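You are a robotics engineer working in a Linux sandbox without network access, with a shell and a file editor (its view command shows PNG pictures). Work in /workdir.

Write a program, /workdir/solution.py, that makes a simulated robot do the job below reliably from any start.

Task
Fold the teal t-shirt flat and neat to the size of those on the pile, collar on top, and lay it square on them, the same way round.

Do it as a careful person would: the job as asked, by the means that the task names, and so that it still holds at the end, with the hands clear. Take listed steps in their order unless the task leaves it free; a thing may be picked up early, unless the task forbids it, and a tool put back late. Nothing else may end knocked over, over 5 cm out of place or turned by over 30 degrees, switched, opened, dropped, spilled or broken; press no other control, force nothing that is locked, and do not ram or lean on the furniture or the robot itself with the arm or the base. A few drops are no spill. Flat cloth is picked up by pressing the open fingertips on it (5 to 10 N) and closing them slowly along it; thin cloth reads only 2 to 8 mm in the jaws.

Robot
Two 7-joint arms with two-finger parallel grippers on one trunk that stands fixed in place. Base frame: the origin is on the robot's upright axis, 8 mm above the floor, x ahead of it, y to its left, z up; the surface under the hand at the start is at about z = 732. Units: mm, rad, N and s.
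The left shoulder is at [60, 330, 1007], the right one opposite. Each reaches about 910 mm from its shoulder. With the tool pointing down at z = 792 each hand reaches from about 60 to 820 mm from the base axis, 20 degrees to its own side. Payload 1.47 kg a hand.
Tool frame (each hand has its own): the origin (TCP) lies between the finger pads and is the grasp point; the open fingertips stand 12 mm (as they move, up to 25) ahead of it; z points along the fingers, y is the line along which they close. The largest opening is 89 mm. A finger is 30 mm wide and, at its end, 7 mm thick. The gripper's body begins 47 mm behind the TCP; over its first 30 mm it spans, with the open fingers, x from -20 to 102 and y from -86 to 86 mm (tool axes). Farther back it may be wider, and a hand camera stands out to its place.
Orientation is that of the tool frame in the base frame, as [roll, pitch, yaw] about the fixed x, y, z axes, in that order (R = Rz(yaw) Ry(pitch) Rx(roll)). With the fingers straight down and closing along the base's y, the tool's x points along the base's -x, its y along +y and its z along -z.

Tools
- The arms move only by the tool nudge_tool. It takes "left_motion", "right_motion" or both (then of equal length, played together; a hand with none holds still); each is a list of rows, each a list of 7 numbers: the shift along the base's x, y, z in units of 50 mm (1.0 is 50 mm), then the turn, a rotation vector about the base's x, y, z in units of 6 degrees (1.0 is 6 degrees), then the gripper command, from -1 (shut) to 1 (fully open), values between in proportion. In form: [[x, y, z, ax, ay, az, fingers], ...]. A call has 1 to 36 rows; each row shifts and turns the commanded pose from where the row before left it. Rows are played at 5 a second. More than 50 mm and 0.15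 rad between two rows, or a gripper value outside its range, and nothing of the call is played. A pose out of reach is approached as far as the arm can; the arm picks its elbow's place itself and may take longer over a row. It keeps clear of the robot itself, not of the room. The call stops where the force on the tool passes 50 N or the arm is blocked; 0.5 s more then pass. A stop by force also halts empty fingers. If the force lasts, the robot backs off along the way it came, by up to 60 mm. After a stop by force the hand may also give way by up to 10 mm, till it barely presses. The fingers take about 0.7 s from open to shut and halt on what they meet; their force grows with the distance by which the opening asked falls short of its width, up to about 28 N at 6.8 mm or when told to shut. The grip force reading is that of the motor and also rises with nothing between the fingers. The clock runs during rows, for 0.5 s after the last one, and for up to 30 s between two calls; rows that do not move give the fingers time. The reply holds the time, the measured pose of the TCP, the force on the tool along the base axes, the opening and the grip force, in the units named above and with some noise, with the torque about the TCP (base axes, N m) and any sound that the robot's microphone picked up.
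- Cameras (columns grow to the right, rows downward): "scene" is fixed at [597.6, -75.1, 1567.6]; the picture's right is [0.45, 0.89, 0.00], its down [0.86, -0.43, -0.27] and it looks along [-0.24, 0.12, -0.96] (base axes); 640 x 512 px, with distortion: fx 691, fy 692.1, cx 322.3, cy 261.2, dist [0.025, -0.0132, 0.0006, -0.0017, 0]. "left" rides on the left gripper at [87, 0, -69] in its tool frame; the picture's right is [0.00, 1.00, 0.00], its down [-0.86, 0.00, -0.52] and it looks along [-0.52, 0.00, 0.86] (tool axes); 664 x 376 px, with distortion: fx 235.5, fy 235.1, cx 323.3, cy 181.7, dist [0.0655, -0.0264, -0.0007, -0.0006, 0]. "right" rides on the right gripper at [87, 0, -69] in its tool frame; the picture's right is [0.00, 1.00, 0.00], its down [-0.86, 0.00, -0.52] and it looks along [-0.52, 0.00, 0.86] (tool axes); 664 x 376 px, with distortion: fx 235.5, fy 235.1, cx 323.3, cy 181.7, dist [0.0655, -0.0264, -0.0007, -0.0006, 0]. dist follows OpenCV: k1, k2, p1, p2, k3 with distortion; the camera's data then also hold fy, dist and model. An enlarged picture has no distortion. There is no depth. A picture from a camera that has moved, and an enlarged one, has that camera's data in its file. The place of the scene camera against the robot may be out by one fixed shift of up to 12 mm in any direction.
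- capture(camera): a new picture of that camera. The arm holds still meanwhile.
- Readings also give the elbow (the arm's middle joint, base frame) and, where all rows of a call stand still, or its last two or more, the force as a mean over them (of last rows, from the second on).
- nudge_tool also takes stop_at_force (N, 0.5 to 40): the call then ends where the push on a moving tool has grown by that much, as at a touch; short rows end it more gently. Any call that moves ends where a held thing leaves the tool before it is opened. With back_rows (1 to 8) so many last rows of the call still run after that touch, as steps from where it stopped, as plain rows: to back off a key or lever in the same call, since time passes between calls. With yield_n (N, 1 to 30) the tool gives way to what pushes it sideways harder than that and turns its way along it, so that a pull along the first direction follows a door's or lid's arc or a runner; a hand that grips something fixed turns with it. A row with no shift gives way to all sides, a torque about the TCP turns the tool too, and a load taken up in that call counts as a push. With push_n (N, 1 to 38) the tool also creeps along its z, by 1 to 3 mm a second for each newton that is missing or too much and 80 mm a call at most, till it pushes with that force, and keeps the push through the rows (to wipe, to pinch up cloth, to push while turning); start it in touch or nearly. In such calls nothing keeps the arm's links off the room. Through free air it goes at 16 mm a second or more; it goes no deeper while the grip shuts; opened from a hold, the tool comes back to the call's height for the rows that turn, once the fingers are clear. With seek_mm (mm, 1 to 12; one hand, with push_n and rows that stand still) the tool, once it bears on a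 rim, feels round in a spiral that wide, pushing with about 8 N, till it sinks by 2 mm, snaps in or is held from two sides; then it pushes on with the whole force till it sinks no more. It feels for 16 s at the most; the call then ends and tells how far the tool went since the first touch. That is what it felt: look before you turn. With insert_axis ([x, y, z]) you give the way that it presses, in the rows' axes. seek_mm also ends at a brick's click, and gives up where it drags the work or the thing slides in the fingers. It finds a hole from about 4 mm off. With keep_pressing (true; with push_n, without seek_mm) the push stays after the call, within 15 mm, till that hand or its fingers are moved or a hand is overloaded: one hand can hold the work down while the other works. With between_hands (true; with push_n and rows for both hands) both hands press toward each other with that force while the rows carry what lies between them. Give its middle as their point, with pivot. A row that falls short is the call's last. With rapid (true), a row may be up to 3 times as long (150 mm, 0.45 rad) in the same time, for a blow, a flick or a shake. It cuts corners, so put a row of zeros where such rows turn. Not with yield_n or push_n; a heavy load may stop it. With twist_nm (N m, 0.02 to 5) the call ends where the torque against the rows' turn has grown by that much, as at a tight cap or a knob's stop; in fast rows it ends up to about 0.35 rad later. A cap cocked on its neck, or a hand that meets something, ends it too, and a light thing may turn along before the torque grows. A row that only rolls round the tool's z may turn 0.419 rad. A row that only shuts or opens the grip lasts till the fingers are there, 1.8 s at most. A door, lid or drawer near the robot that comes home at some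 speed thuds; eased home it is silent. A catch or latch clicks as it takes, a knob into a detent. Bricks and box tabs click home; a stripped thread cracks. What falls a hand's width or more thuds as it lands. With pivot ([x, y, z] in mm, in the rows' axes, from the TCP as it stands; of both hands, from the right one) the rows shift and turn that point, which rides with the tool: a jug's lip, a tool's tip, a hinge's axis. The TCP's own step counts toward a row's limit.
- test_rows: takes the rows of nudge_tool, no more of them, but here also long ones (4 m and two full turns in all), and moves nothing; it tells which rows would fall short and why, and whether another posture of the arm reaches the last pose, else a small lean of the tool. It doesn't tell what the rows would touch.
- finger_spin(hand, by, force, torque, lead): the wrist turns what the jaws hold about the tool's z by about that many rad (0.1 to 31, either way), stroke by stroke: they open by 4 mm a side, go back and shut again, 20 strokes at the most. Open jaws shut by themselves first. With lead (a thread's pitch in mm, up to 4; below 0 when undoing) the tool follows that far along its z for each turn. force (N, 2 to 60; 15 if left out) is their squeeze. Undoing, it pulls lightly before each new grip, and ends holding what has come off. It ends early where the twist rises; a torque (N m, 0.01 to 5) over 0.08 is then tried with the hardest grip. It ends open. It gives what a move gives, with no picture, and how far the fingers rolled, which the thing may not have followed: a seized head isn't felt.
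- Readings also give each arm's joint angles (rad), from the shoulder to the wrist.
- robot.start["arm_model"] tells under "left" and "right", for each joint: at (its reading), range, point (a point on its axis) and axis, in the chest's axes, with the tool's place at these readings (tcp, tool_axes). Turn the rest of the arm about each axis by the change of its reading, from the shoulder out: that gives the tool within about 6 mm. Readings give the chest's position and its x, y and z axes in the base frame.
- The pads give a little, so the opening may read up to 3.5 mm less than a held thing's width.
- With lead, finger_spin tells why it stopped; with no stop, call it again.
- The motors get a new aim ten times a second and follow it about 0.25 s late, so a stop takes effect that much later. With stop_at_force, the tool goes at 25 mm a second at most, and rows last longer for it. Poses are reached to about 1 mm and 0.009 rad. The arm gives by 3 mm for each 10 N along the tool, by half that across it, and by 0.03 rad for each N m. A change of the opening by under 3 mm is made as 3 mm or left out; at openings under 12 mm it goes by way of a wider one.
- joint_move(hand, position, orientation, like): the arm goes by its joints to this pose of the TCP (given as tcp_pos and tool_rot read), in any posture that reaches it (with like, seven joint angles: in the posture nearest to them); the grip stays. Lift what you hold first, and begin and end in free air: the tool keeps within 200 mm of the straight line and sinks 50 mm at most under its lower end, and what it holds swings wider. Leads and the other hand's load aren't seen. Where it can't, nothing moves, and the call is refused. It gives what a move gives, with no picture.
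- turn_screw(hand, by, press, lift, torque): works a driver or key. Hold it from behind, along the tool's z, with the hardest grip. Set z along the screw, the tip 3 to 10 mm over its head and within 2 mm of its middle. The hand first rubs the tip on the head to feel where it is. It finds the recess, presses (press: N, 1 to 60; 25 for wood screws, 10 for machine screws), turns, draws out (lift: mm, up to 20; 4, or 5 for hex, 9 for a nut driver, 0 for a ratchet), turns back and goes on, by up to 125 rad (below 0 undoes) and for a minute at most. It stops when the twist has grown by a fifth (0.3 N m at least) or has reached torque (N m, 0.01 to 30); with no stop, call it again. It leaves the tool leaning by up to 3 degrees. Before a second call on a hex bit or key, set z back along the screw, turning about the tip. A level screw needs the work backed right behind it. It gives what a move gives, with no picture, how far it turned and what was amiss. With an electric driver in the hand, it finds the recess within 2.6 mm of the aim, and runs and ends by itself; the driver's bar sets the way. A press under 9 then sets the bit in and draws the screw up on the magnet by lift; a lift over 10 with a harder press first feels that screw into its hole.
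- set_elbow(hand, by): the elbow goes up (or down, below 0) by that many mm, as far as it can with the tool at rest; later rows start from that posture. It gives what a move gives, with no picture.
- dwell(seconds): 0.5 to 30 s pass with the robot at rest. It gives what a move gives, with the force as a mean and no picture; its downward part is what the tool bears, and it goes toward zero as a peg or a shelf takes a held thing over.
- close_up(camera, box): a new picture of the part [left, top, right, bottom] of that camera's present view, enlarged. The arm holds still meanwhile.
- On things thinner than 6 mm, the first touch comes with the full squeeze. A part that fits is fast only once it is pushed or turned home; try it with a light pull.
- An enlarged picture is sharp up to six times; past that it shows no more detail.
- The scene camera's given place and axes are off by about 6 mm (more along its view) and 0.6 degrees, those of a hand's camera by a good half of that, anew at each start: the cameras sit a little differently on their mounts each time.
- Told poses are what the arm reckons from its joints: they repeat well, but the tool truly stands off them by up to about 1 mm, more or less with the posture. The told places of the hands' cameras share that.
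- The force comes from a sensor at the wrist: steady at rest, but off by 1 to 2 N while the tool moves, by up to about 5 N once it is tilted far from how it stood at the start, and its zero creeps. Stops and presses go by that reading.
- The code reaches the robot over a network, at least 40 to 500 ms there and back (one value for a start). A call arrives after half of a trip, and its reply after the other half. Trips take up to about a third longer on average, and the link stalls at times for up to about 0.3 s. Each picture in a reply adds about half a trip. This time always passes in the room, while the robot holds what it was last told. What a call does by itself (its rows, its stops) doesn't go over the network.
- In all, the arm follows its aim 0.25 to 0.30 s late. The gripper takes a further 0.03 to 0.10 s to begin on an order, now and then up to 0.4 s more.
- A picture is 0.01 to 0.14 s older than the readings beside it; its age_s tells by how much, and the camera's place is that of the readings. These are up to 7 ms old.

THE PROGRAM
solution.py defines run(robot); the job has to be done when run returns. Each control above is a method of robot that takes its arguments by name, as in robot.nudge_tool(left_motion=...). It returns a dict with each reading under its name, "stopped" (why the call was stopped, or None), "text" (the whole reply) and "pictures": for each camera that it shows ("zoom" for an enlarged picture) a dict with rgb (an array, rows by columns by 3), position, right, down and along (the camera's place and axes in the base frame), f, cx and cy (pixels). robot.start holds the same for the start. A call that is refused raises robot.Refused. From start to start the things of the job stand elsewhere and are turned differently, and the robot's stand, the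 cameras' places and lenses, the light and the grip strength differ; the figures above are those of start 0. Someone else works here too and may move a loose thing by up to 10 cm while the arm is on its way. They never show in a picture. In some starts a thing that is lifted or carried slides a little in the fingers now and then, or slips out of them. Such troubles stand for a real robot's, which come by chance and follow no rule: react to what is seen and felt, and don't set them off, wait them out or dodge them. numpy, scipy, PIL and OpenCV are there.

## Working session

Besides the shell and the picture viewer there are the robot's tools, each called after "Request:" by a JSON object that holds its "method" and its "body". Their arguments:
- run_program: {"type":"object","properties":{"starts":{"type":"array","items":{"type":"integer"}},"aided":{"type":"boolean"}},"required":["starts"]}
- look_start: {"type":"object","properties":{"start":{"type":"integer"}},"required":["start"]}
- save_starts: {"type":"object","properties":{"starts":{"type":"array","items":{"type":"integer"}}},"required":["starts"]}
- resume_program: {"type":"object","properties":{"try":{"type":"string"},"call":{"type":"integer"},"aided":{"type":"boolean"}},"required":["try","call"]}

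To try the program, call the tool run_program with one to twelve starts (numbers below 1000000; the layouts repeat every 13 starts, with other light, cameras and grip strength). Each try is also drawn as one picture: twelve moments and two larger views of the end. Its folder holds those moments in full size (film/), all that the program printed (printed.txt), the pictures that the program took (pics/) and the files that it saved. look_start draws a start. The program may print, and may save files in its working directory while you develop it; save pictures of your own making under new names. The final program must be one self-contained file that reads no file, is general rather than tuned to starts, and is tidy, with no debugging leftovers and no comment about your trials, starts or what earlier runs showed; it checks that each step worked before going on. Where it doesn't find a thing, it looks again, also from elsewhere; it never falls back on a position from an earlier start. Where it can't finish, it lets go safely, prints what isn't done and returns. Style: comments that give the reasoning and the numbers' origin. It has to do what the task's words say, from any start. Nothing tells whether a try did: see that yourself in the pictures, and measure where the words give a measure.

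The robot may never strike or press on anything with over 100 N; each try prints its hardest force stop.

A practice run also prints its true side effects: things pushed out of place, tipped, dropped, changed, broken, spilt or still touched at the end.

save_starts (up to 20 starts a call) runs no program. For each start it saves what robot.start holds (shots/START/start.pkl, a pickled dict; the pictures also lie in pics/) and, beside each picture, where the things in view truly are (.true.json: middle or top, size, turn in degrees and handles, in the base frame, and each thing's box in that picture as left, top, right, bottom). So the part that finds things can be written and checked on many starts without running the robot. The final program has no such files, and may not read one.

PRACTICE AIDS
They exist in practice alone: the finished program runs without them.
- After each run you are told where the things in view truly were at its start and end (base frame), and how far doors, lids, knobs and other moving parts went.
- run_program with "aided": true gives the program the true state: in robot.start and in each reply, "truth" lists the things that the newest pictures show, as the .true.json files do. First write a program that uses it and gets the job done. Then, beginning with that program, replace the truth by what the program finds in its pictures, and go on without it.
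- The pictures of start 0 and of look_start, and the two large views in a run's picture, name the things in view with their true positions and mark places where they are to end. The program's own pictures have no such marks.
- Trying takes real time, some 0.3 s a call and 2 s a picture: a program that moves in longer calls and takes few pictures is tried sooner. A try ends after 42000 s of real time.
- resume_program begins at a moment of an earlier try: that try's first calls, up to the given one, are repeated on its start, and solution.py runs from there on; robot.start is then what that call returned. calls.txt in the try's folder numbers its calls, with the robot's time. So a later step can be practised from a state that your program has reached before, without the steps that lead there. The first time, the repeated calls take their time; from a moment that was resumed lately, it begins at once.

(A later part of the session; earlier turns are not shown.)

```bash
cd /workdir && cat src/20_arms.py src/30_shirt.py
```

```text
# ----------------------------------------------------------------------- arms

WIDE = 89.0                             # the jaws' largest opening
TIP = np.array([0.0, 0.0, 24.5])        # the shut fingertips, in tool axes
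FINGER_HALF = 15.0                      # half a finger's width
LENS = np.array([87.0, 0.0, -69.0])     # the hand camera, in tool axes
# Balls that enclose the fingers, the gripper, the wrist and the camera: x, y, z from the tips, and radius.
HAND_SHAPE = np.array([(0, 12, -15, 20), (0, -12, -15, 20), (0, 25, -48, 26), (0, -25, -48, 26),
                       (0, 40, -88, 34), (0, -40, -88, 34), (0, 22, -130, 44), (0, -22, -130, 44),
                       (0, 0, -180, 46), (0, 0, -230, 50), (0, 0, -280, 56),
                       (94, 0, -110, 34), (58, 0, -155, 22)], float)
HAND_GAP = 8.0                          # the least room left between the two hands
WRIST_TURN = 2.3                        # of the wrist's 3.05 rad either way; the arm's posture uses up the rest
STRAIGHT = np.eye(3)                    # no turn
CARRY, BRISK = 45.0, 90.0               # mm a row: with cloth in the jaws, and with empty hands


def shortening(opening):
    """How far the fingertips draw back as they open: they swing on 55 mm links, straight at 18 mm."""
    return 54.4 - np.sqrt(55.0 ** 2 - (opening / 2 - 9) ** 2)


class Pose:
    """Where a hand's fingertips are, how the tool is turned and how far the jaws are open."""

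    def __init__(self, point, rot, opening):
        self.point, self.rot, self.opening = np.asarray(point, float), rot, opening

    @property
    def tcp(self):
        return self.point - self.rot @ TIP

    def moved(self, shift=0.0, opening=None):
        return Pose(self.point + shift, self.rot, self.opening if opening is None else opening)

    def lowest(self):
        """Height of the lowest corner of the fingertips and of the gripper's body."""
        tips = [(x, y * (self.opening / 2 + 7), -shortening(self.opening))
                for x in (-FINGER_HALF, FINGER_HALF) for y in (-1, 1)]
        body = [(x, y, -47 - TIP[2]) for x in (-20, 102) for y in (-86, 86)]
        return self.point[2] + np.min(np.array(tips + body) @ self.rot[2])

    def resting(self, z):
        """The pose, raised or lowered till its lowest corner is at z."""
        return self.moved((z - self.lowest()) * UP)

    def gap(self, other):
        """Clear distance between two hands; the robot's own check leaves out grippers and cameras."""
        mine, theirs = (pose.point + HAND_SHAPE[:, :3] @ pose.rot.T for pose in (self, other))
        return np.min(norm(mine[:, None] - theirs) - HAND_SHAPE[:, 3:] - HAND_SHAPE[:, 3])

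    def towards(self, other, share):
        return Pose(self.point + (other.point - self.point) * share,
                    turn(turn_between(self.rot, other.rot), share) @ self.rot,
                    self.opening + (other.opening - self.opening) * share)


class Arms:
    """Moves the hands along paths. A path is a list of legs: ({hand: Pose}, mm a row)."""

    def __init__(self, robot):
        self.robot = robot
        self.state = robot.start
        self.aim = {hand: self.measured(hand) for hand in HANDS}
        for hand in HANDS: #D
            if self.aim[hand].opening < 15 and self.state[hand + '_finger_force'] > 5: self.aim[hand].opening = 0 #D
        note(robot.start); _DBG['calls'] = 0 #D
        self.floor = 870.0  # the least height for a wrist's middle; set when the table has been felt
        self.shoulder = {}
        for hand in HANDS:
            model = robot.start["arm_model"][hand]
            joints = np.array(model["point"])
            self.shoulder[hand] = joints[0] + self.state["chest position"]
        # Both arms are built alike. 20 mm are kept back from the stretched arm's span.
        self.span = norm(joints[3] - joints[0]) + norm(joints[4] - joints[3]) - 20
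        hand_axis, from_wrist = np.array(model["tool_axes"][2]), np.array(model["tcp"]) - joints[4]
        self.hand_length = from_wrist @ hand_axis + TIP[2]
        self.hand_offset = norm(np.cross(from_wrist, hand_axis))

    def measured(self, hand):
        rot = Rotation.from_euler("xyz", self.state[hand + "_tool_rot"]).as_matrix()
        return Pose(self.state[hand + "_tcp_pos"] + rot @ TIP, rot, self.state[hand + "_gripper_width"])

    def force(self, hand):
        return np.array(self.state[hand + "_contact_force"])

    def holds(self, hand):
        """Empty jaws shut to nothing; the thinnest pinch of cloth keeps them about 2 mm apart."""
        return self.aim[hand].opening == 0 and self.state[hand + "_gripper_width"] > 0.7

    def cramped(self, hand):
        """Whether the shoulder's two rolling joints have wound up against each other, near their ends."""
        angles = self.state[hand + "_joint angles"]
        return max(abs(angles[0]), abs(angles[2])) > 2.4

    # What the arms can reach

    def outward(self, hand, point):
        return unit(point[:2] - self.shoulder[hand][:2])

    def stretch(self, hand, pose):
        """Distance from shoulder to wrist, which sits off the tool's axis on the shoulder's side."""
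        rel = pose.point - self.hand_length * pose.rot[:, 2] - self.shoulder[hand]
        along = rel @ pose.rot[:, 2]
        return np.hypot(along, norm(rel - along * pose.rot[:, 2]) - self.hand_offset)

    def wrist_height(self, pose):
        return pose.point[2] - self.hand_length * pose.rot[2, 2] - self.hand_offset * norm(pose.rot[:2, 2])

    def reaches(self, hand, pose):
        return self.stretch(hand, pose) <= self.span

    def lean_needed(self, hand, places, z):
        """The outward lean, in degrees, that lets the fingertips reach these places; 999 if none does."""
        leans = np.radians(np.arange(0, 91, 5))
        rise = z - self.shoulder[hand][2] + self.hand_length * np.cos(leans) - self.hand_offset * np.sin(leans)
        reach = self.hand_length * np.sin(leans) + self.hand_offset * np.cos(leans)
        reach = np.where(np.abs(rise) < self.span, reach + np.sqrt(np.abs(self.span ** 2 - rise ** 2)), 0)
        last = np.argmax(reach) + 1
        distance = norm(np.asarray(places)[..., :2] - self.shoulder[hand][:2])
        lean = np.interp(distance, reach[:last], np.degrees(leans[:last]), right=999)
        return np.where(distance < 250, 999, lean)  # nearer than this the hand meets its own arm's foot

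    def eased(self, hand, pose):
        """The pose, with the tool leant outward as far as it must be to get there."""
        step = swing(self.outward(hand, pose.point), np.radians(3))
        while not self.reaches(hand, pose):
            leant = Pose(pose.point, step @ pose.rot, pose.opening)
            if self.wrist_height(leant) < self.floor or self.stretch(hand, leant) > self.stretch(hand, pose):
                break
            pose = leant
        return pose

    def viewpoint(self, hand, eye, target):
        """The pose that sees target from eye, or from as near to eye as the arm gets."""
        eye = np.array(eye, float)
        for _ in range(40):
            outward = self.outward(hand, eye)
            sight = unit(target - eye)
            # With 24 degrees of lean the spot under the camera lies in the picture's finger-free part.
            rot = swing(unit(sight[:2]), np.arccos(-sight[2])) @ tool(bearing(outward), np.radians(24))
            pose = Pose(eye + rot @ (TIP - LENS), rot, WIDE)
            if self.reaches(hand, pose):
                break
            eye -= np.append(15 * outward, 3)
        return pose

    # Moving

    @staticmethod
    def row(a, b):
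        return [*((b.tcp - a.tcp) / 50).tolist(), *(np.degrees(turn_between(a.rot, b.rot)) / 6).tolist(),
                float(np.clip(2 * b.opening / WIDE - 1, -1, 1))]

    def rows(self, path, whole=False):
        """The path as rows for each hand (with whole, one row a leg), and the poses in which it ends."""
        now = {hand: self.aim[hand] for poses, _ in path for hand in poses}
        rows = {hand: [] for hand in now}
        for poses, pace in path:
            count = 1
            for hand, pose in poses.items():
                angle = norm(turn_between(now[hand].rot, pose.rot))
                way = norm(pose.point - now[hand].point) + TIP[2] * angle
                jaws = abs(pose.opening - now[hand].opening)
                # A plain row may turn 0.15 rad, a rapid one more; the jaws make about 30 mm in a row.
                count = max(count, way / pace, angle / (0.24 if pace > CARRY else 0.14), jaws / 30)
            count = 1 if whole else int(np.ceil(count - 1e-6))
            for hand, start in now.items():
                steps = [start.towards(poses.get(hand, start), k / count) for k in range(count + 1)]
                rows[hand] += [self.row(a, b) for a, b in zip(steps, steps[1:])]
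            now.update(poses)
        return rows, now

    def hands_clear(self, path):
        now = dict(self.aim)
        for poses, _ in path:
            for share in (0.33, 0.66, 1):
                left, right = (now[hand].towards(poses.get(hand, now[hand]), share) for hand in HANDS)
                if left.gap(right) < HAND_GAP:
                    return False
            now.update(poses)
        return True

    def can(self, path):
        """Whether the robot finds the whole path in reach and clear of itself."""
        rows, _ = self.rows(path[:36], whole=True)
        try:
            text = self.robot.test_rows(**{hand + "_motion": rows[hand] for hand in rows})["text"]
        except self.robot.Refused as refusal:
            text = str(refusal)
        note({}); 'every row' in text or log('test', text) #D
        return "every row is in reach" in text

    def go(self, path, **options):
        """Plays a path; returns why it was stopped, or None."""
        rows, ends = self.rows(path)
        if max(pace for _, pace in path) > CARRY:
            options["rapid"] = True
        for first in range(0, max(map(len, rows.values())), 36):
            self.state = self.robot.nudge_tool(
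                **{hand + "_motion": rows[hand][first:first + 36] for hand in rows}, **options)
            note(self.state) #D
            if self.state["stopped"]:
                break
        for hand, end in ends.items():
            # Rows count from the commanded pose. Where a hand was stopped, that is where it stands.
            there = self.measured(hand)
            short = norm(there.point - end.point) > 8 or norm(turn_between(there.rot, end.rot)) > 0.06
            log(' ', hand[0], len(rows[hand]), there.point, 'w', there.opening, 'F', self.force(hand), 'q', np.array(self.state[hand + '_joint angles']).round(1), *(('SHORT', there.point - end.point, norm(turn_between(there.rot, end.rot))) if short else ())) #D
            self.aim[hand] = there.moved(opening=end.opening) if short or self.state["stopped"] else end
        extra = [l for l in self.state['text'].split('\n') if not l.startswith(('left_', 'right_', 'chest', 'time', 'left joints', 'right joints', 'truth'))] #D
        if extra: log('   !', ' / '.join(extra).split('; the commanded')[0][:300]) #D
        return self.state["stopped"]

    def swing_to(self, hand, pose):
        """Goes to a pose by the joints, into the elbow-up posture that leaves the wrist most room."""
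        place = pose.point - self.shoulder[hand]
        sign = self.robot.start["arm_model"][hand]["axis"][0][2]
        self.state = self.robot.joint_move(
            hand=hand, position=pose.tcp.tolist(), like=[float(sign * bearing(place)), 0, 0, 1.8, 0, 1.2, 0],
            orientation=Rotation.from_matrix(pose.rot).as_euler("xyz").tolist())
        note(self.state); log('  jm', hand, np.array(self.state[hand + '_joint angles']).round(1)) #D
        self.aim[hand] = self.measured(hand).moved(opening=self.aim[hand].opening)

    # Seeing

    def picture(self, hand, box=None):
        """A picture of a hand camera, whole or enlarged; "clear" marks what its fingers do not hide."""
        reply = self.robot.capture(camera=hand) if box is None else self.robot.close_up(camera=hand, box=box)
        note(reply) #D
        picture = balanced(reply["pictures"][hand if box is None else "zoom"])
        return dict(picture, clear=self.clear_of_fingers(hand, picture))

    def clear_of_fingers(self, hand, picture):
        pose = self.measured(hand)
        clear = np.ones(picture["rgb"].shape[:2], np.uint8)
        for side in (-1, 1):
            # A finger and its links, a few mm too large: (half width, thickness, distance from the tip).
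            shape = [(x * half, side * (pose.opening / 2 + y), z - shortening(pose.opening))
                     for half, thick, z in ((19, 12, 3), (20, 20, -35), (22, 40, -60))
                     for x in (-1, 1) for y in (-5, thick)]
            pixels = project(dict(picture, dist=np.zeros(5)), pose.point + np.array(shape) @ pose.rot.T)
            cv2.fillConvexPoly(clear, cv2.convexHull(np.rint(pixels).astype(np.int32)), 0)
        return clear > 0


# ------------------------------------------------------------------ the shirt

# A flat t-shirt's outline, in mm: across from its middle line, and along from the hem to the collar.
HEM, ARMPIT, CUFF_LOW, CUFF_TOP, SHOULDER, NECK = np.array(
    [(152, 0), (153, 272), (193, 265), (243, 340), (140, 388), (50, 427)], float)
HALF_OUTLINE = np.array([HEM, ARMPIT, CUFF_LOW, CUFF_TOP, SHOULDER, NECK, (16, 410)])
MIRROR = np.array([-1.0, 1.0])
OUTLINE = np.vstack([HALF_OUTLINE, (HALF_OUTLINE * MIRROR)[::-1]])


def traced(polygon, step):
    """Evenly spaced points round a closed polygon."""
    ring = np.vstack([polygon, polygon[:1]])
    way = np.append(0, np.cumsum(norm(np.diff(ring, axis=0))))
    marks = np.arange(0, way[-1], step)
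    return np.stack([np.interp(marks, way, ring[:, k]) for k in (0, 1)], -1)


TRACE = traced(OUTLINE, 8)
COLLAR_TRACE = TRACE[TRACE[:, 1] >= SHOULDER[1]]
BODY_TRACE = np.vstack([COLLAR_TRACE, TRACE[TRACE[:, 1] < 220]])  # the sleeves lie too variously to count

# A folded shirt like those on the pile, about its middle. The hem lies level with the shoulders' corners.
WIDTH, LENGTH = 188.0, 229.0
CORNER = np.array([WIDTH / 2, np.interp(WIDTH / 2, (NECK[0], SHOULDER[0]), (NECK[1], SHOULDER[1]))])
HALF_FOLDED = np.array([(WIDTH / 2, NECK[1] - LENGTH), CORNER, *HALF_OUTLINE[-2:]]) - (0, NECK[1] - LENGTH / 2)
FOLDED = np.vstack([HALF_FOLDED, (HALF_FOLDED * MIRROR)[::-1]])


class Frame:
    """A garment's own axes on the table: across, and along towards its collar."""

    def __init__(self, origin, angle):
        self.origin, self.angle = np.asarray(origin, float), angle
        self.along = direction(angle)
        self.across = -leftward(self.along)

    def way(self, own):
        return np.asarray(own) @ np.array([self.across, self.along])

    def place(self, own):
        return self.origin + self.way(own)

    def own(self, place):
        return (np.asarray(place) - self.origin) @ np.array([self.across, self.along]).T


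def fit_outline(edge, model, frames):
    """Slides the model's points onto an edge from several first guesses: the best frame and its mean miss."""
    tree = cKDTree(edge)

    def slid(frame, limits):
        for limit in limits:
            miss, index = tree.query(frame.place(model))
            weight = 1 / (1 + (miss / limit) ** 2) ** 2
            own, seen = (np.average(points, 0, weight) for points in (model, edge[index]))
            m = ((model - own) * weight[:, None]).T @ (edge[index] - seen)
            angle = np.arctan2(m[0, 1] - m[1, 0], m[0, 0] + m[1, 1]) + np.pi / 2
            frame = Frame(seen - Frame((0, 0), angle).way(own), angle)
        return frame, np.minimum(tree.query(frame.place(model))[0], 30).mean()

    best, _ = min((slid(frame, (60, 60, 40, 40, 25, 25, 15, 15)) for frame in frames), key=lambda result: result[1])
    return slid(best, np.linspace(30, 10, 40))


def fit_folded(edge):
    """The frame of a folded shirt with this outline, and the mean miss."""
    centre, _, angle = cv2.minAreaRect(edge.astype(np.float32))
    return fit_outline(edge, traced(FOLDED, 5), [Frame(centre, np.radians(angle + 90 * k)) for k in range(4)])


def coloured(rgb):
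    """Pixels of a strong colour other than teal."""
    hsv = cv2.cvtColor(cv2.GaussianBlur(rgb, (3, 3), 0.7), cv2.COLOR_RGB2HSV)
    return (hsv[..., 1] > 105) & (hsv[..., 2] > 70) & (tealness(rgb) < TEAL / 2)


def cloth_score(rgb):
    """Like tealness, but the chest print counts as cloth too. Also marks the print."""
    score = tealness(rgb)
    teal = opened(score > TEAL, 1)
    within = np.zeros(score.shape, np.uint8)
    if teal.any():
        cv2.fillConvexPoly(within, cv2.convexHull(np.argwhere(teal & largest(grown(teal, 3)))[:, ::-1]), 1)
    red, green, blue = cv2.split(cv2.GaussianBlur(rgb, (3, 3), 0.7).astype(np.float32))
    # Yellow, and its blend with teal, lacks blue; the orange of the pile also lacks green.
    yellow = np.where((within > 0) & (green > 0.76 * red), (green - blue) / (green + 8), 0)
    return np.maximum(score, yellow), (yellow > 0.4) & (red > 0.9 * green)


class Sight:
    """The shirt as seen from above: what one picture shows as cloth and no other as bare."""

    def __init__(self, pictures, centre, z, half=450):
        self.top = top = Top(centre, half, 2.0)
        score = np.full((top.size, top.size), np.inf, np.float32)
        printed = np.zeros(score.shape, bool)
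        for picture in pictures:
            layers = np.dstack([*cloth_score(picture["rgb"]), picture["clear"]])
            cloth, colour, clear = cv2.split(top.lay(picture, z, layers.astype(np.float32))[0])
            score = np.where(clear > 0.99, np.minimum(score, cloth), score)
            printed |= colour > 0.5
        self.unseen = np.isinf(score)
        self.mask = ndimage.binary_fill_holes(largest(opened((score > TEAL) & ~self.unseen, 1)))
        self.area = top.area(self.mask)
        if self.area < 3000:
            raise Setback("the shirt is not in view")
        self.print_area = top.area(printed & ~grown(~self.mask, 3))
        self.edge = top.outline(self.mask)
        self.centre = top.point(middle_pixel(self.mask))
        self.whole = (grown(self.mask, 2) & self.unseen).sum() < 15
        self.rgb = np.zeros((top.size, top.size, 3), np.uint8) #D
        for p in pictures: #D
            rgb, clear = top.lay(p, z, p['rgb'], p['clear'].astype(np.float32)); self.rgb[clear > 0.99] = rgb[clear > 0.99] #D

    def inward(self, place, radius=35):
        """From a place on the edge towards the cloth round it."""
        cloth = self.top.xy[self.mask]
        return unit(cloth[norm(cloth - place) < radius].mean(0) - place)

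    def nearest(self, place):
        return self.edge[np.argmin(norm(self.edge - place[:2]))]

    def edge_along(self, place, way):
        """Where a line from a place on the cloth leaves it."""
        line = place + np.arange(0, 300)[:, None] * unit(way)
        return line[np.argmin(self.top.read(self.mask, line))]

    def reach(self, frame, way, low, high):
        """How far the outline reaches along one of the frame's axes, between two marks on the other."""
        own = frame.own(self.edge)
        other = own @ np.abs(way[::-1])
        return np.max(own[(other >= low) & (other <= high)] @ way, initial=-np.inf)

    def tips(self):
        """The corners of the outline, sharpest first, each with the share of cloth in a disc round it."""
        kernel = disc(30 / self.top.pitch).astype(np.float32)
        share = self.top.read(cv2.filter2D(self.mask.astype(np.float32), -1, kernel / kernel.sum()), self.edge)
        found = []
        for k in np.argsort(share):
            if share[k] < 0.44 and all(norm(self.edge[k] - place) > 45 for place, _ in found):
                found.append((self.edge[k], share[k]))
        return found

    def as_flat_shirt(self):
        """The frame in which the outline is most like a flat shirt's body, and the mean miss."""
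        guesses = [Frame(self.centre - 220 * direction(a), a) for a in np.radians(np.arange(0, 360, 20))]
        return fit_outline(self.edge, BODY_TRACE, guesses)
```

```bash
cd /workdir && cat src/40_bench.py
```

```text
# ------------------------------------------------------------------ the bench

class Grip:
    """A pinch: the pose with the jaws open, the pose with them shut, and the held spot in tool axes."""

    def __init__(self, hand, start, shut, spot, strain):
        self.hand, self.start, self.shut, self.strain = hand, start, shut, strain
        self.place, self.z = spot[:2], spot[2]
        self.spot = (spot - shut.point) @ shut.rot

    def pose(self, spot, turned):
        """The pose that brings the held spot there, with the tool turned from how it took hold."""
        rot = turned @ self.shut.rot
        return Pose(spot - rot @ self.spot, rot, 0)


class Bench:
    """The table, the pile on it, and the plain things the hands do there."""

    def __init__(self, robot):
        self.robot = robot
        self.arms = Arms(robot)
        self.hands = HANDS      # those that reach the table
        self.z = 750.0          # the usual height of a table, till it is seen and felt
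        self.where = None       # the shirt's last known place

    def at(self, place, height):
        return np.array([place[0], place[1], self.z + height])

    def go(self, path, **options):
        stopped = self.arms.go(path, **options)
        if stopped:
            raise Setback(stopped)

    # Finding things

    def survey(self):
        arms = self.arms
        pictures = []
        for camera, picture in self.robot.start["pictures"].items():
            clear = (arms.clear_of_fingers(camera, picture) if camera in HANDS
                     else np.ones(picture["rgb"].shape[:2], bool))
            pictures.append(dict(balanced(picture), clear=clear, camera=camera))
        blobs = [largest(opened(tealness(p["rgb"]) > TEAL, 2)) for p in pictures]
        best = int(np.argmax([blob.sum() for blob in blobs]))
        self.where = on_plane(pictures[best], middle_pixel(blobs[best]), self.z)[0]
        self.hands = tuple(h for h in HANDS if norm(self.where - arms.shoulder[h][:2]) < 1000)
        self.settle(self.viewpoints(self.where))
        near = [arms.picture(hand) for hand in self.hands]
        if len(self.hands) == 1:
            hand = self.hands[0]
            aside = 250 * leftward(arms.outward(hand, self.where)) * (1 if hand == "left" else -1)
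            self.go([({hand: arms.viewpoint(hand, self.at(self.where + aside, 520), self.at(self.where, 0))}, BRISK)])
            near.append(arms.picture(hand))
        middles = [rays(p, middle_pixel(largest(opened(tealness(p["rgb"]) > TEAL, 2))))[0] for p in near]
        heap, _ = meeting_point([p["position"] for p in near], middles)
        log('heap', heap, _) #D
        self.where, self.z = heap[:2], heap[2]
        pictures = near + [p for p, blob in zip(pictures, blobs) if p["camera"] in HANDS and blob.sum() > 1500]
        self.map_table(pictures)
        self.feel_table(Sight(near, self.where, self.z))
        self.map_table(pictures)
        self.find_pile()
        self.pile_height = self.feel(self.placer, self.pile.origin, self.pile_height) + 2 - self.z
        self.go([(self.viewpoints(self.where), BRISK)])
        show('table', self.plan, self.plan.lay(near[-1], self.z, near[-1]['rgb'])[0], [self.table_edge, self.pile.place(FOLDED)]) #D

    def settle(self, poses):
        """Takes the arms to these poses in their easiest posture. One may have to wait for the other."""
        waiting = list(poses)
        for hand in 2 * waiting:
            if hand in waiting:
                try:
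                    self.arms.swing_to(hand, poses[hand])
                    waiting.remove(hand)
                except self.robot.Refused:
                    continue
        self.go([(poses, BRISK)])

    def map_table(self, pictures):
        self.plan = plan = Top(self.where, 900, 5.0)
        seen = np.zeros((plan.size, plan.size), bool)
        for picture in pictures:
            shirt = largest(opened(tealness(picture["rgb"]) > TEAL, 2))
            patch = grown(table_pixels(picture["rgb"], shirt, picture["clear"]), 3)  # blur ate the rim
            seen |= plan.lay(picture, self.z, patch.astype(np.float32))[0] > 0.5
        self.table_edge = cv2.convexHull(plan.outline(seen).astype(np.float32))[:, 0]
        self.on_table = plan.depth(plan.fill(self.table_edge))
        self.pile_height = 42.0
        colour = np.zeros_like(seen)
        for picture in pictures[:2]:
            colour |= plan.lay(picture, self.z + 35, coloured(picture["rgb"]).astype(np.float32))[0] > 0.5
        pile = largest(opened(colour & (self.on_table > -30), 4))
        self.pile = Frame(plan.point(middle_pixel(pile)), 0)
        self.off_pile = -plan.depth(pile)
        self.placer = min(self.hands, key=lambda hand: norm(self.pile.origin - self.arms.shoulder[hand][:2]))

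    def find_pile(self):
        """Measures the pile from straight above, where its height does not shift its outline."""
        hand = self.placer
        for height in (380, 520, 380, 450):
            self.go([(self.viewpoints(self.pile.origin, hand, height), BRISK)])
            picture = self.arms.picture(hand)
            top = Top(self.pile.origin, 320, 2.0)
            # The outline is that of the top shirt's rounded edges, 10 mm under its top; shade hides 4 mm.
            colour, = top.lay(picture, self.z + self.pile_height - 10, coloured(picture["rgb"]).astype(np.float32))
            mask = (colour > 0.5) & (self.plan.read(self.on_table, top.xy) > -30)
            mask &= grown(largest(opened(mask, 12)), 12)
            if not mask.any():
                continue
            self.pile, miss = fit_folded(top.outline(grown(mask, 2)))
            log('pile', self.pile.origin, np.degrees(wrap(self.pile.angle)), miss, np.ptp(self.pile.own(top.outline(mask)), axis=0), _DBG.get('pile')) #D
            self.off_pile = -self.plan.depth(self.plan.fill(self.pile.place(FOLDED)))
            if miss < 5:
                return True
        return False

    def feel(self, hand, place, height):
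        """Touches what the pictures put at about this height; returns its true z."""
        above = self.arms.eased(hand, Pose(self.at(place, height + 40), tool(bearing(self.arms.outward(hand, place))), 18))
        high = self.arms.eased(hand, above.moved(100 * UP))
        self.go([({hand: high}, BRISK), ({hand: above}, 30)])
        if not self.arms.go([({hand: above.moved(-100 * UP)}, 3)], stop_at_force=4):
            raise GiveUp("the table is not where the pictures put it")
        z = self.arms.measured(hand).lowest()
        log('felt', self.z + height, z) #D
        self.go([({hand: high}, CARRY)])
        return z

    def feel_table(self, sight):
        """Finds the table's height by touching a bare place."""
        places = self.plan.xy[::4, ::4].reshape(-1, 2)
        room = np.minimum(self.room(places), cKDTree(sight.top.xy[sight.mask][::7]).query(places)[0])
        hand = self.hands[0]
        cost = (norm(places - self.arms.aim[hand].point[:2]) + 50 * self.arms.lean_needed(hand, places, self.z)
                + 20 * np.maximum(130 - room, 0))
        self.z = self.feel(hand, places[np.argmin(cost)], 0)
        self.arms.floor = self.z + 110  # a wrist's radius, and room for the pile under it

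    def room(self, places):
        """Distance from the table's edge or the pile, whichever is nearer."""
        return np.minimum(self.plan.read(self.on_table, places), self.plan.read(self.off_pile, places) - 20)

    def aside(self, hand, places):
        """A pose in which this hand is out of the way while the other works at these places."""
        side = 1 if hand == "left" else -1
        y = side * max(np.max(side * np.asarray(places)[:, 1]) + 350, 330)
        point = self.at((420, y), 400)
        return self.arms.eased(hand, Pose(point, tool(bearing(self.arms.outward(hand, point)), 0.3), WIDE))

    def viewpoints(self, place, only=None, height=520):
        """Poses that look at a place: from both sides, or with only one hand from straight above."""
        views = {}
        for hand in self.hands:
            alone = only or len(self.hands) == 1
            eye = place + (0 if alone else np.array([-40, 200 if hand == "left" else -200]))
            views[hand] = (self.aside(hand, [place]) if only == OTHER[hand]
                           else self.arms.viewpoint(hand, self.at(eye, height), self.at(place, 0)))
        return views

    def look(self, height=4, only=None):
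        """Looks at the shirt, whose edges lie at about this height, till all of it is in view."""
        for _ in range(3):
            views = self.viewpoints(self.where, only)
            if any(self.arms.cramped(hand) for hand in views):
                self.settle(views)
            elif any(norm(self.arms.aim[hand].point - pose.point) > 50 for hand, pose in views.items()):
                self.go([(views, BRISK)])
            pictures = [self.arms.picture(hand) for hand in self.hands if only != OTHER[hand]]
            sight = Sight(pictures, self.where, self.z + height)
            self.where = sight.centre
            if sight.whole:
                break
        record(self, sight, pictures[0], only or self.hands[0], height) #D
        return sight

    # Taking hold and letting go

    def hands_for(self, a, b):
        """Which hand takes which of two places so that the arms do not cross."""
        return min((HANDS, HANDS[::-1]), key=lambda hands: sum(
            norm(place - self.arms.shoulder[hand][:2]) for hand, place in zip(hands, (a, b))))

    def abreast(self, left, right):
        """1 if hands at these places stand side by side, 0 if one is behind the other, below 0 if crossed."""
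        ahead = sum(direction(bearing((left + right) / 2 - self.arms.shoulder[hand][:2])) for hand in HANDS)
        return np.sin(bearing(left - right) - bearing(ahead))

    def effort(self, *places):
        """The lean, in degrees, that it takes to get a hand to each of one or two places."""
        return np.min([sum(self.arms.lean_needed(hand, place, self.z) for hand, place in zip(hands, places))
                       for hands in itertools.permutations(self.hands, len(places))], 0)

    def grips(self, place, across, opening, slack, sweep=True, rake=0.0, hands=None):
        """The ways to pinch at place, shutting along `across` or up to slack (rad) off it.

        With sweep, one finger stays at the place and the other comes to it, moving along `across`;
        rake lifts the first of them, for thick cloth. Far places need a lean. The tool leans only
        about its closing line, so that both fingertips still meet the table."""
        found = []
        for hand in hands or self.hands:
            if self.plan.read(self.on_table, place) < 5 or self.arms.lean_needed(hand, place, self.z) > 90:
                continue
            outward = bearing(self.arms.outward(hand, place))
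            own = []
            for flip, off in itertools.product((0, np.pi), np.linspace(-slack, slack, 7)):
                heading = wrap(bearing(leftward(across)) + flip + off - outward)
                if abs(heading) > WRIST_TURN:
                    continue
                closing = direction(bearing(across) + off)
                for lean in np.radians(np.arange(-18, 49, 6)):
                    rot = swing(closing, rake) @ tool(outward + heading, lean)
                    # A leaning finger touches with its rear corner, so that is what goes to the place.
                    ahead = 0.7 * FINGER_HALF * np.clip(lean / 0.35, -1, 1) * direction(outward + heading)
                    shut = Pose(self.at(place + ahead, 0), rot, 0).resting(self.z)
                    travel = sweep * opening / 2 * rot[:, 1] * np.sign(rot[:2, 1] @ closing)
                    start = shut.moved(-travel, opening).resting(self.z)
                    if self.arms.reaches(hand, start) and self.clear_of_pile(start):
                        own.append(Grip(hand, start, shut, self.at(place, 0), abs(lean) + abs(off) + abs(heading) / 20))
            found += sorted(own, key=lambda grip: grip.strain)[:24]
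        return found

    def clear_of_pile(self, pose):
        fingers = np.array([(x, y * (pose.opening / 2 + thick), z) for x in (-FINGER_HALF, FINGER_HALF)
                            for y in (-1, 1) for thick, z in ((7, 0), (20, -self.pile_height))])
        # The shirts under the top one stick out by up to 14 mm.
        return self.plan.read(self.off_pile, pose.point[:2] + fingers @ pose.rot[:2].T).min() > 16

    def edge_grips(self, edge, inward, bite, slack=0.8, **options):
        """The ways to take an edge: one finger holds the cloth down, the other turns the edge up against it."""
        return self.grips(edge + bite * inward, inward, bite + 10, slack, **options)

    def held(self, grip, place, height, turned=STRAIGHT):
        """The pose that holds the pinched spot there, leant as reach demands, with the camera off the table."""
        pose = grip.pose(self.at(place, height), turned)
        dip = np.arcsin(-pose.rot[2, 0]) - 0.4
        if dip > 0:
            pose.rot = swing(unit(pose.rot[:2, 0]), dip) @ pose.rot
        pose = grip.pose(self.at(place, height), self.arms.eased(grip.hand, pose).rot @ grip.shut.rot.T)
        ground = self.pile_height if self.plan.read(self.off_pile, place) < 0 else 0
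        return pose.resting(max(pose.lowest(), self.z + max(min(height, ground + 12), ground)))

    def twisted(self, grip, place, angle):
        """The tool's turn about the upright by this angle, or as far as the wrist follows at that place."""
        heading = wrap(bearing(grip.shut.rot[:, 0]) - bearing(self.arms.outward(grip.hand, place)))
        return turn(UP, np.clip(heading + angle, -WRIST_TURN, WRIST_TURN) - heading)

    def choose(self, spots, route, tests=8):
        """The easiest grips on one or two spots that can follow a route, with the poses along it.

        route(spot's number, grip) gives the (place, height, turn of the tool) to pass."""
        arms = self.arms

        def able(number, grips):
            for grip in grips:
                steps = route(number, grip)
                poses = [self.held(grip, *step) for step in steps]
                if all(arms.stretch(grip.hand, pose) < arms.span + 8 for pose in poses):
                    eased = max(norm(turn_between(step[2] @ grip.shut.rot, pose.rot)) for step, pose in zip(steps, poses))
                    yield grip.strain + 0.7 * eased + (arms.stretch(grip.hand, grip.shut) / 900) ** 2, grip, poses

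        choices = []
        for choice in itertools.product(*itertools.starmap(able, enumerate(spots))):
            costs, grips, poses = zip(*choice)
            gap = np.inf
            if len(grips) == 2:
                gap = 0 if grips[0].hand == grips[1].hand else min(a.gap(b) for a, b in zip(*poses))
            if gap > HAND_GAP:
                steps = [{grip.hand: pose for grip, pose in zip(grips, step)} for step in zip(*poses)]
                choices.append((sum(costs) + 3 / gap, {grip.hand: grip for grip in grips}, steps))
        refused = []
        for cost, grips, steps in sorted(choices, key=lambda choice: choice[0]):
            # When the same hands have failed at the same spots again and again, the others get their turn.
            if refused.count(list(grips)) >= tests:
                continue
            path = self.approach(grips, steps) + [({hand: grip.start for hand, grip in grips.items()}, CARRY)]
            path += [(step, CARRY) for step in steps]
            if arms.hands_clear(path + self.rise(steps[-1])):
                if arms.can(path):
                    log('grips', cost, [(h, int(np.degrees(bearing(g.shut.rot[:, 0]))), int(np.degrees(np.arcsin(g.shut.rot[2, 0]))), int(np.degrees(np.arccos(-steps[-1][h].rot[2, 2])))) for h, g in grips.items()]) #D
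                    return grips, steps
                refused.append(list(grips))
        log('no way', [len(s) for s in spots], len(choices), len(refused)) #D
        raise OutOfReach("the hands cannot get to the cloth there")

    def approach(self, grips, steps):
        """The path that brings the open jaws to just above the cloth, and an idle hand out of the way."""
        high = {hand: self.arms.eased(hand, grip.start.moved(100 * UP)) for hand, grip in grips.items()}
        for hand in set(self.hands) - set(grips):
            high[hand] = self.aside(hand, [self.where] + [step[OTHER[hand]].point[:2] for step in steps])
        return [(high, BRISK), ({hand: grip.start.moved(24 * UP) for hand, grip in grips.items()}, 40)]

    def pinch(self, grips, steps, heap=False, layers=0.0):
        """Presses the open fingertips on the cloth and shuts them along it, rising by `layers` at the end."""
        arms = self.arms
        path = self.approach(grips, steps)
        # Flat cloth is pressed with about 7 N when the fingertips are sent to the level of the table top.
        level = dict.fromkeys(grips, -0.5)

        def pressed(hands):
            return {hand: grips[hand].start.moved(level[hand] * UP) for hand in hands}

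        if heap:  # its thickness is unknown and has to be felt
            self.go(path)
            path, feeling = [], list(grips)
            while feeling and (stopped := arms.go([(pressed(feeling), 5)], stop_at_force=5)):
                for hand in list(feeling):
                    height = arms.aim[hand].lowest() - self.z
                    if f"{OTHER[hand]} hand" not in stopped or height < 3:
                        level[hand] = max(height - 2.5, -1.5)
                        feeling.remove(hand)
        path.append((pressed(grips), 8.2))
        for share in (0.25, 0.5, 0.75, 1, 1):
            rise = layers * max(2 * share - 1, 0)
            path.append(({hand: grip.start.towards(grip.shut, share).resting(self.z + level[hand] + rise)
                          for hand, grip in grips.items()}, 20))
        self.go(path)
        self.check_hold(grips)

    def check_hold(self, hands):
        for hand in hands:
            if not self.arms.holds(hand):
                raise Setback(f"the {hand} hand has no cloth")

    def release(self, poses, outwards, stroke, opening=26):
        """The legs that undo a pinch: the outer finger draws off, the inner one strokes the edge flat."""
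        ajar, off = {}, {}
        for (hand, pose), outward in zip(poses.items(), outwards):
            aside = opening / 2 * pose.rot[:, 1] * np.sign(pose.rot[:2, 1] @ outward)
            ajar[hand] = self.arms.eased(hand, pose.moved(aside, opening)).resting(pose.lowest())
            off[hand] = self.arms.eased(hand, ajar[hand].moved(np.append(stroke * outward, 0))).resting(pose.lowest())
        return [(ajar, 12), (off, 12)] + self.rise(off)

    def rise(self, poses):
        above = {hand: self.arms.eased(hand, pose.moved(70 * UP)) for hand, pose in poses.items()}
        return [(above, 36), (self.viewpoints(self.where), BRISK)]

    def let_go(self):
        """After a setback: sets down what is still held, on free table, and takes the hands up."""
        arms = self.arms
        now = {hand: arms.aim[hand] for hand in self.hands}
        holding = [hand for hand in now if arms.holds(hand) and now[hand].point[2] > self.z + 130]
        if holding:
            middle = np.mean([now[hand].point[:2] for hand in holding], 0)
            places = self.plan.xy[::4, ::4].reshape(-1, 2)
            cost = norm(places - middle) + 10 * np.maximum(240 - self.room(places), 0)
            for hand in now:
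                cost += 10 * arms.lean_needed(hand, places + now[hand].point[:2] - middle, self.z)
            shift = np.append(places[np.argmin(cost)] - middle, 0)
            over = {hand: arms.eased(hand, pose.moved(shift)) for hand, pose in now.items()}
            arms.go([(over, CARRY), ({hand: arms.eased(hand, over[hand].resting(self.z + 70)) for hand in holding}, 35)])
        ajar = {hand: arms.aim[hand].moved(3 * UP, max(arms.aim[hand].opening, 35)) for hand in now}
        above = {hand: arms.eased(hand, pose.moved(max(self.z + 180 - pose.point[2], 0) * UP)) for hand, pose in ajar.items()}
        arms.go([(ajar, 25), (above, 35)])
        arms.go([(self.viewpoints(self.where), BRISK)])
```

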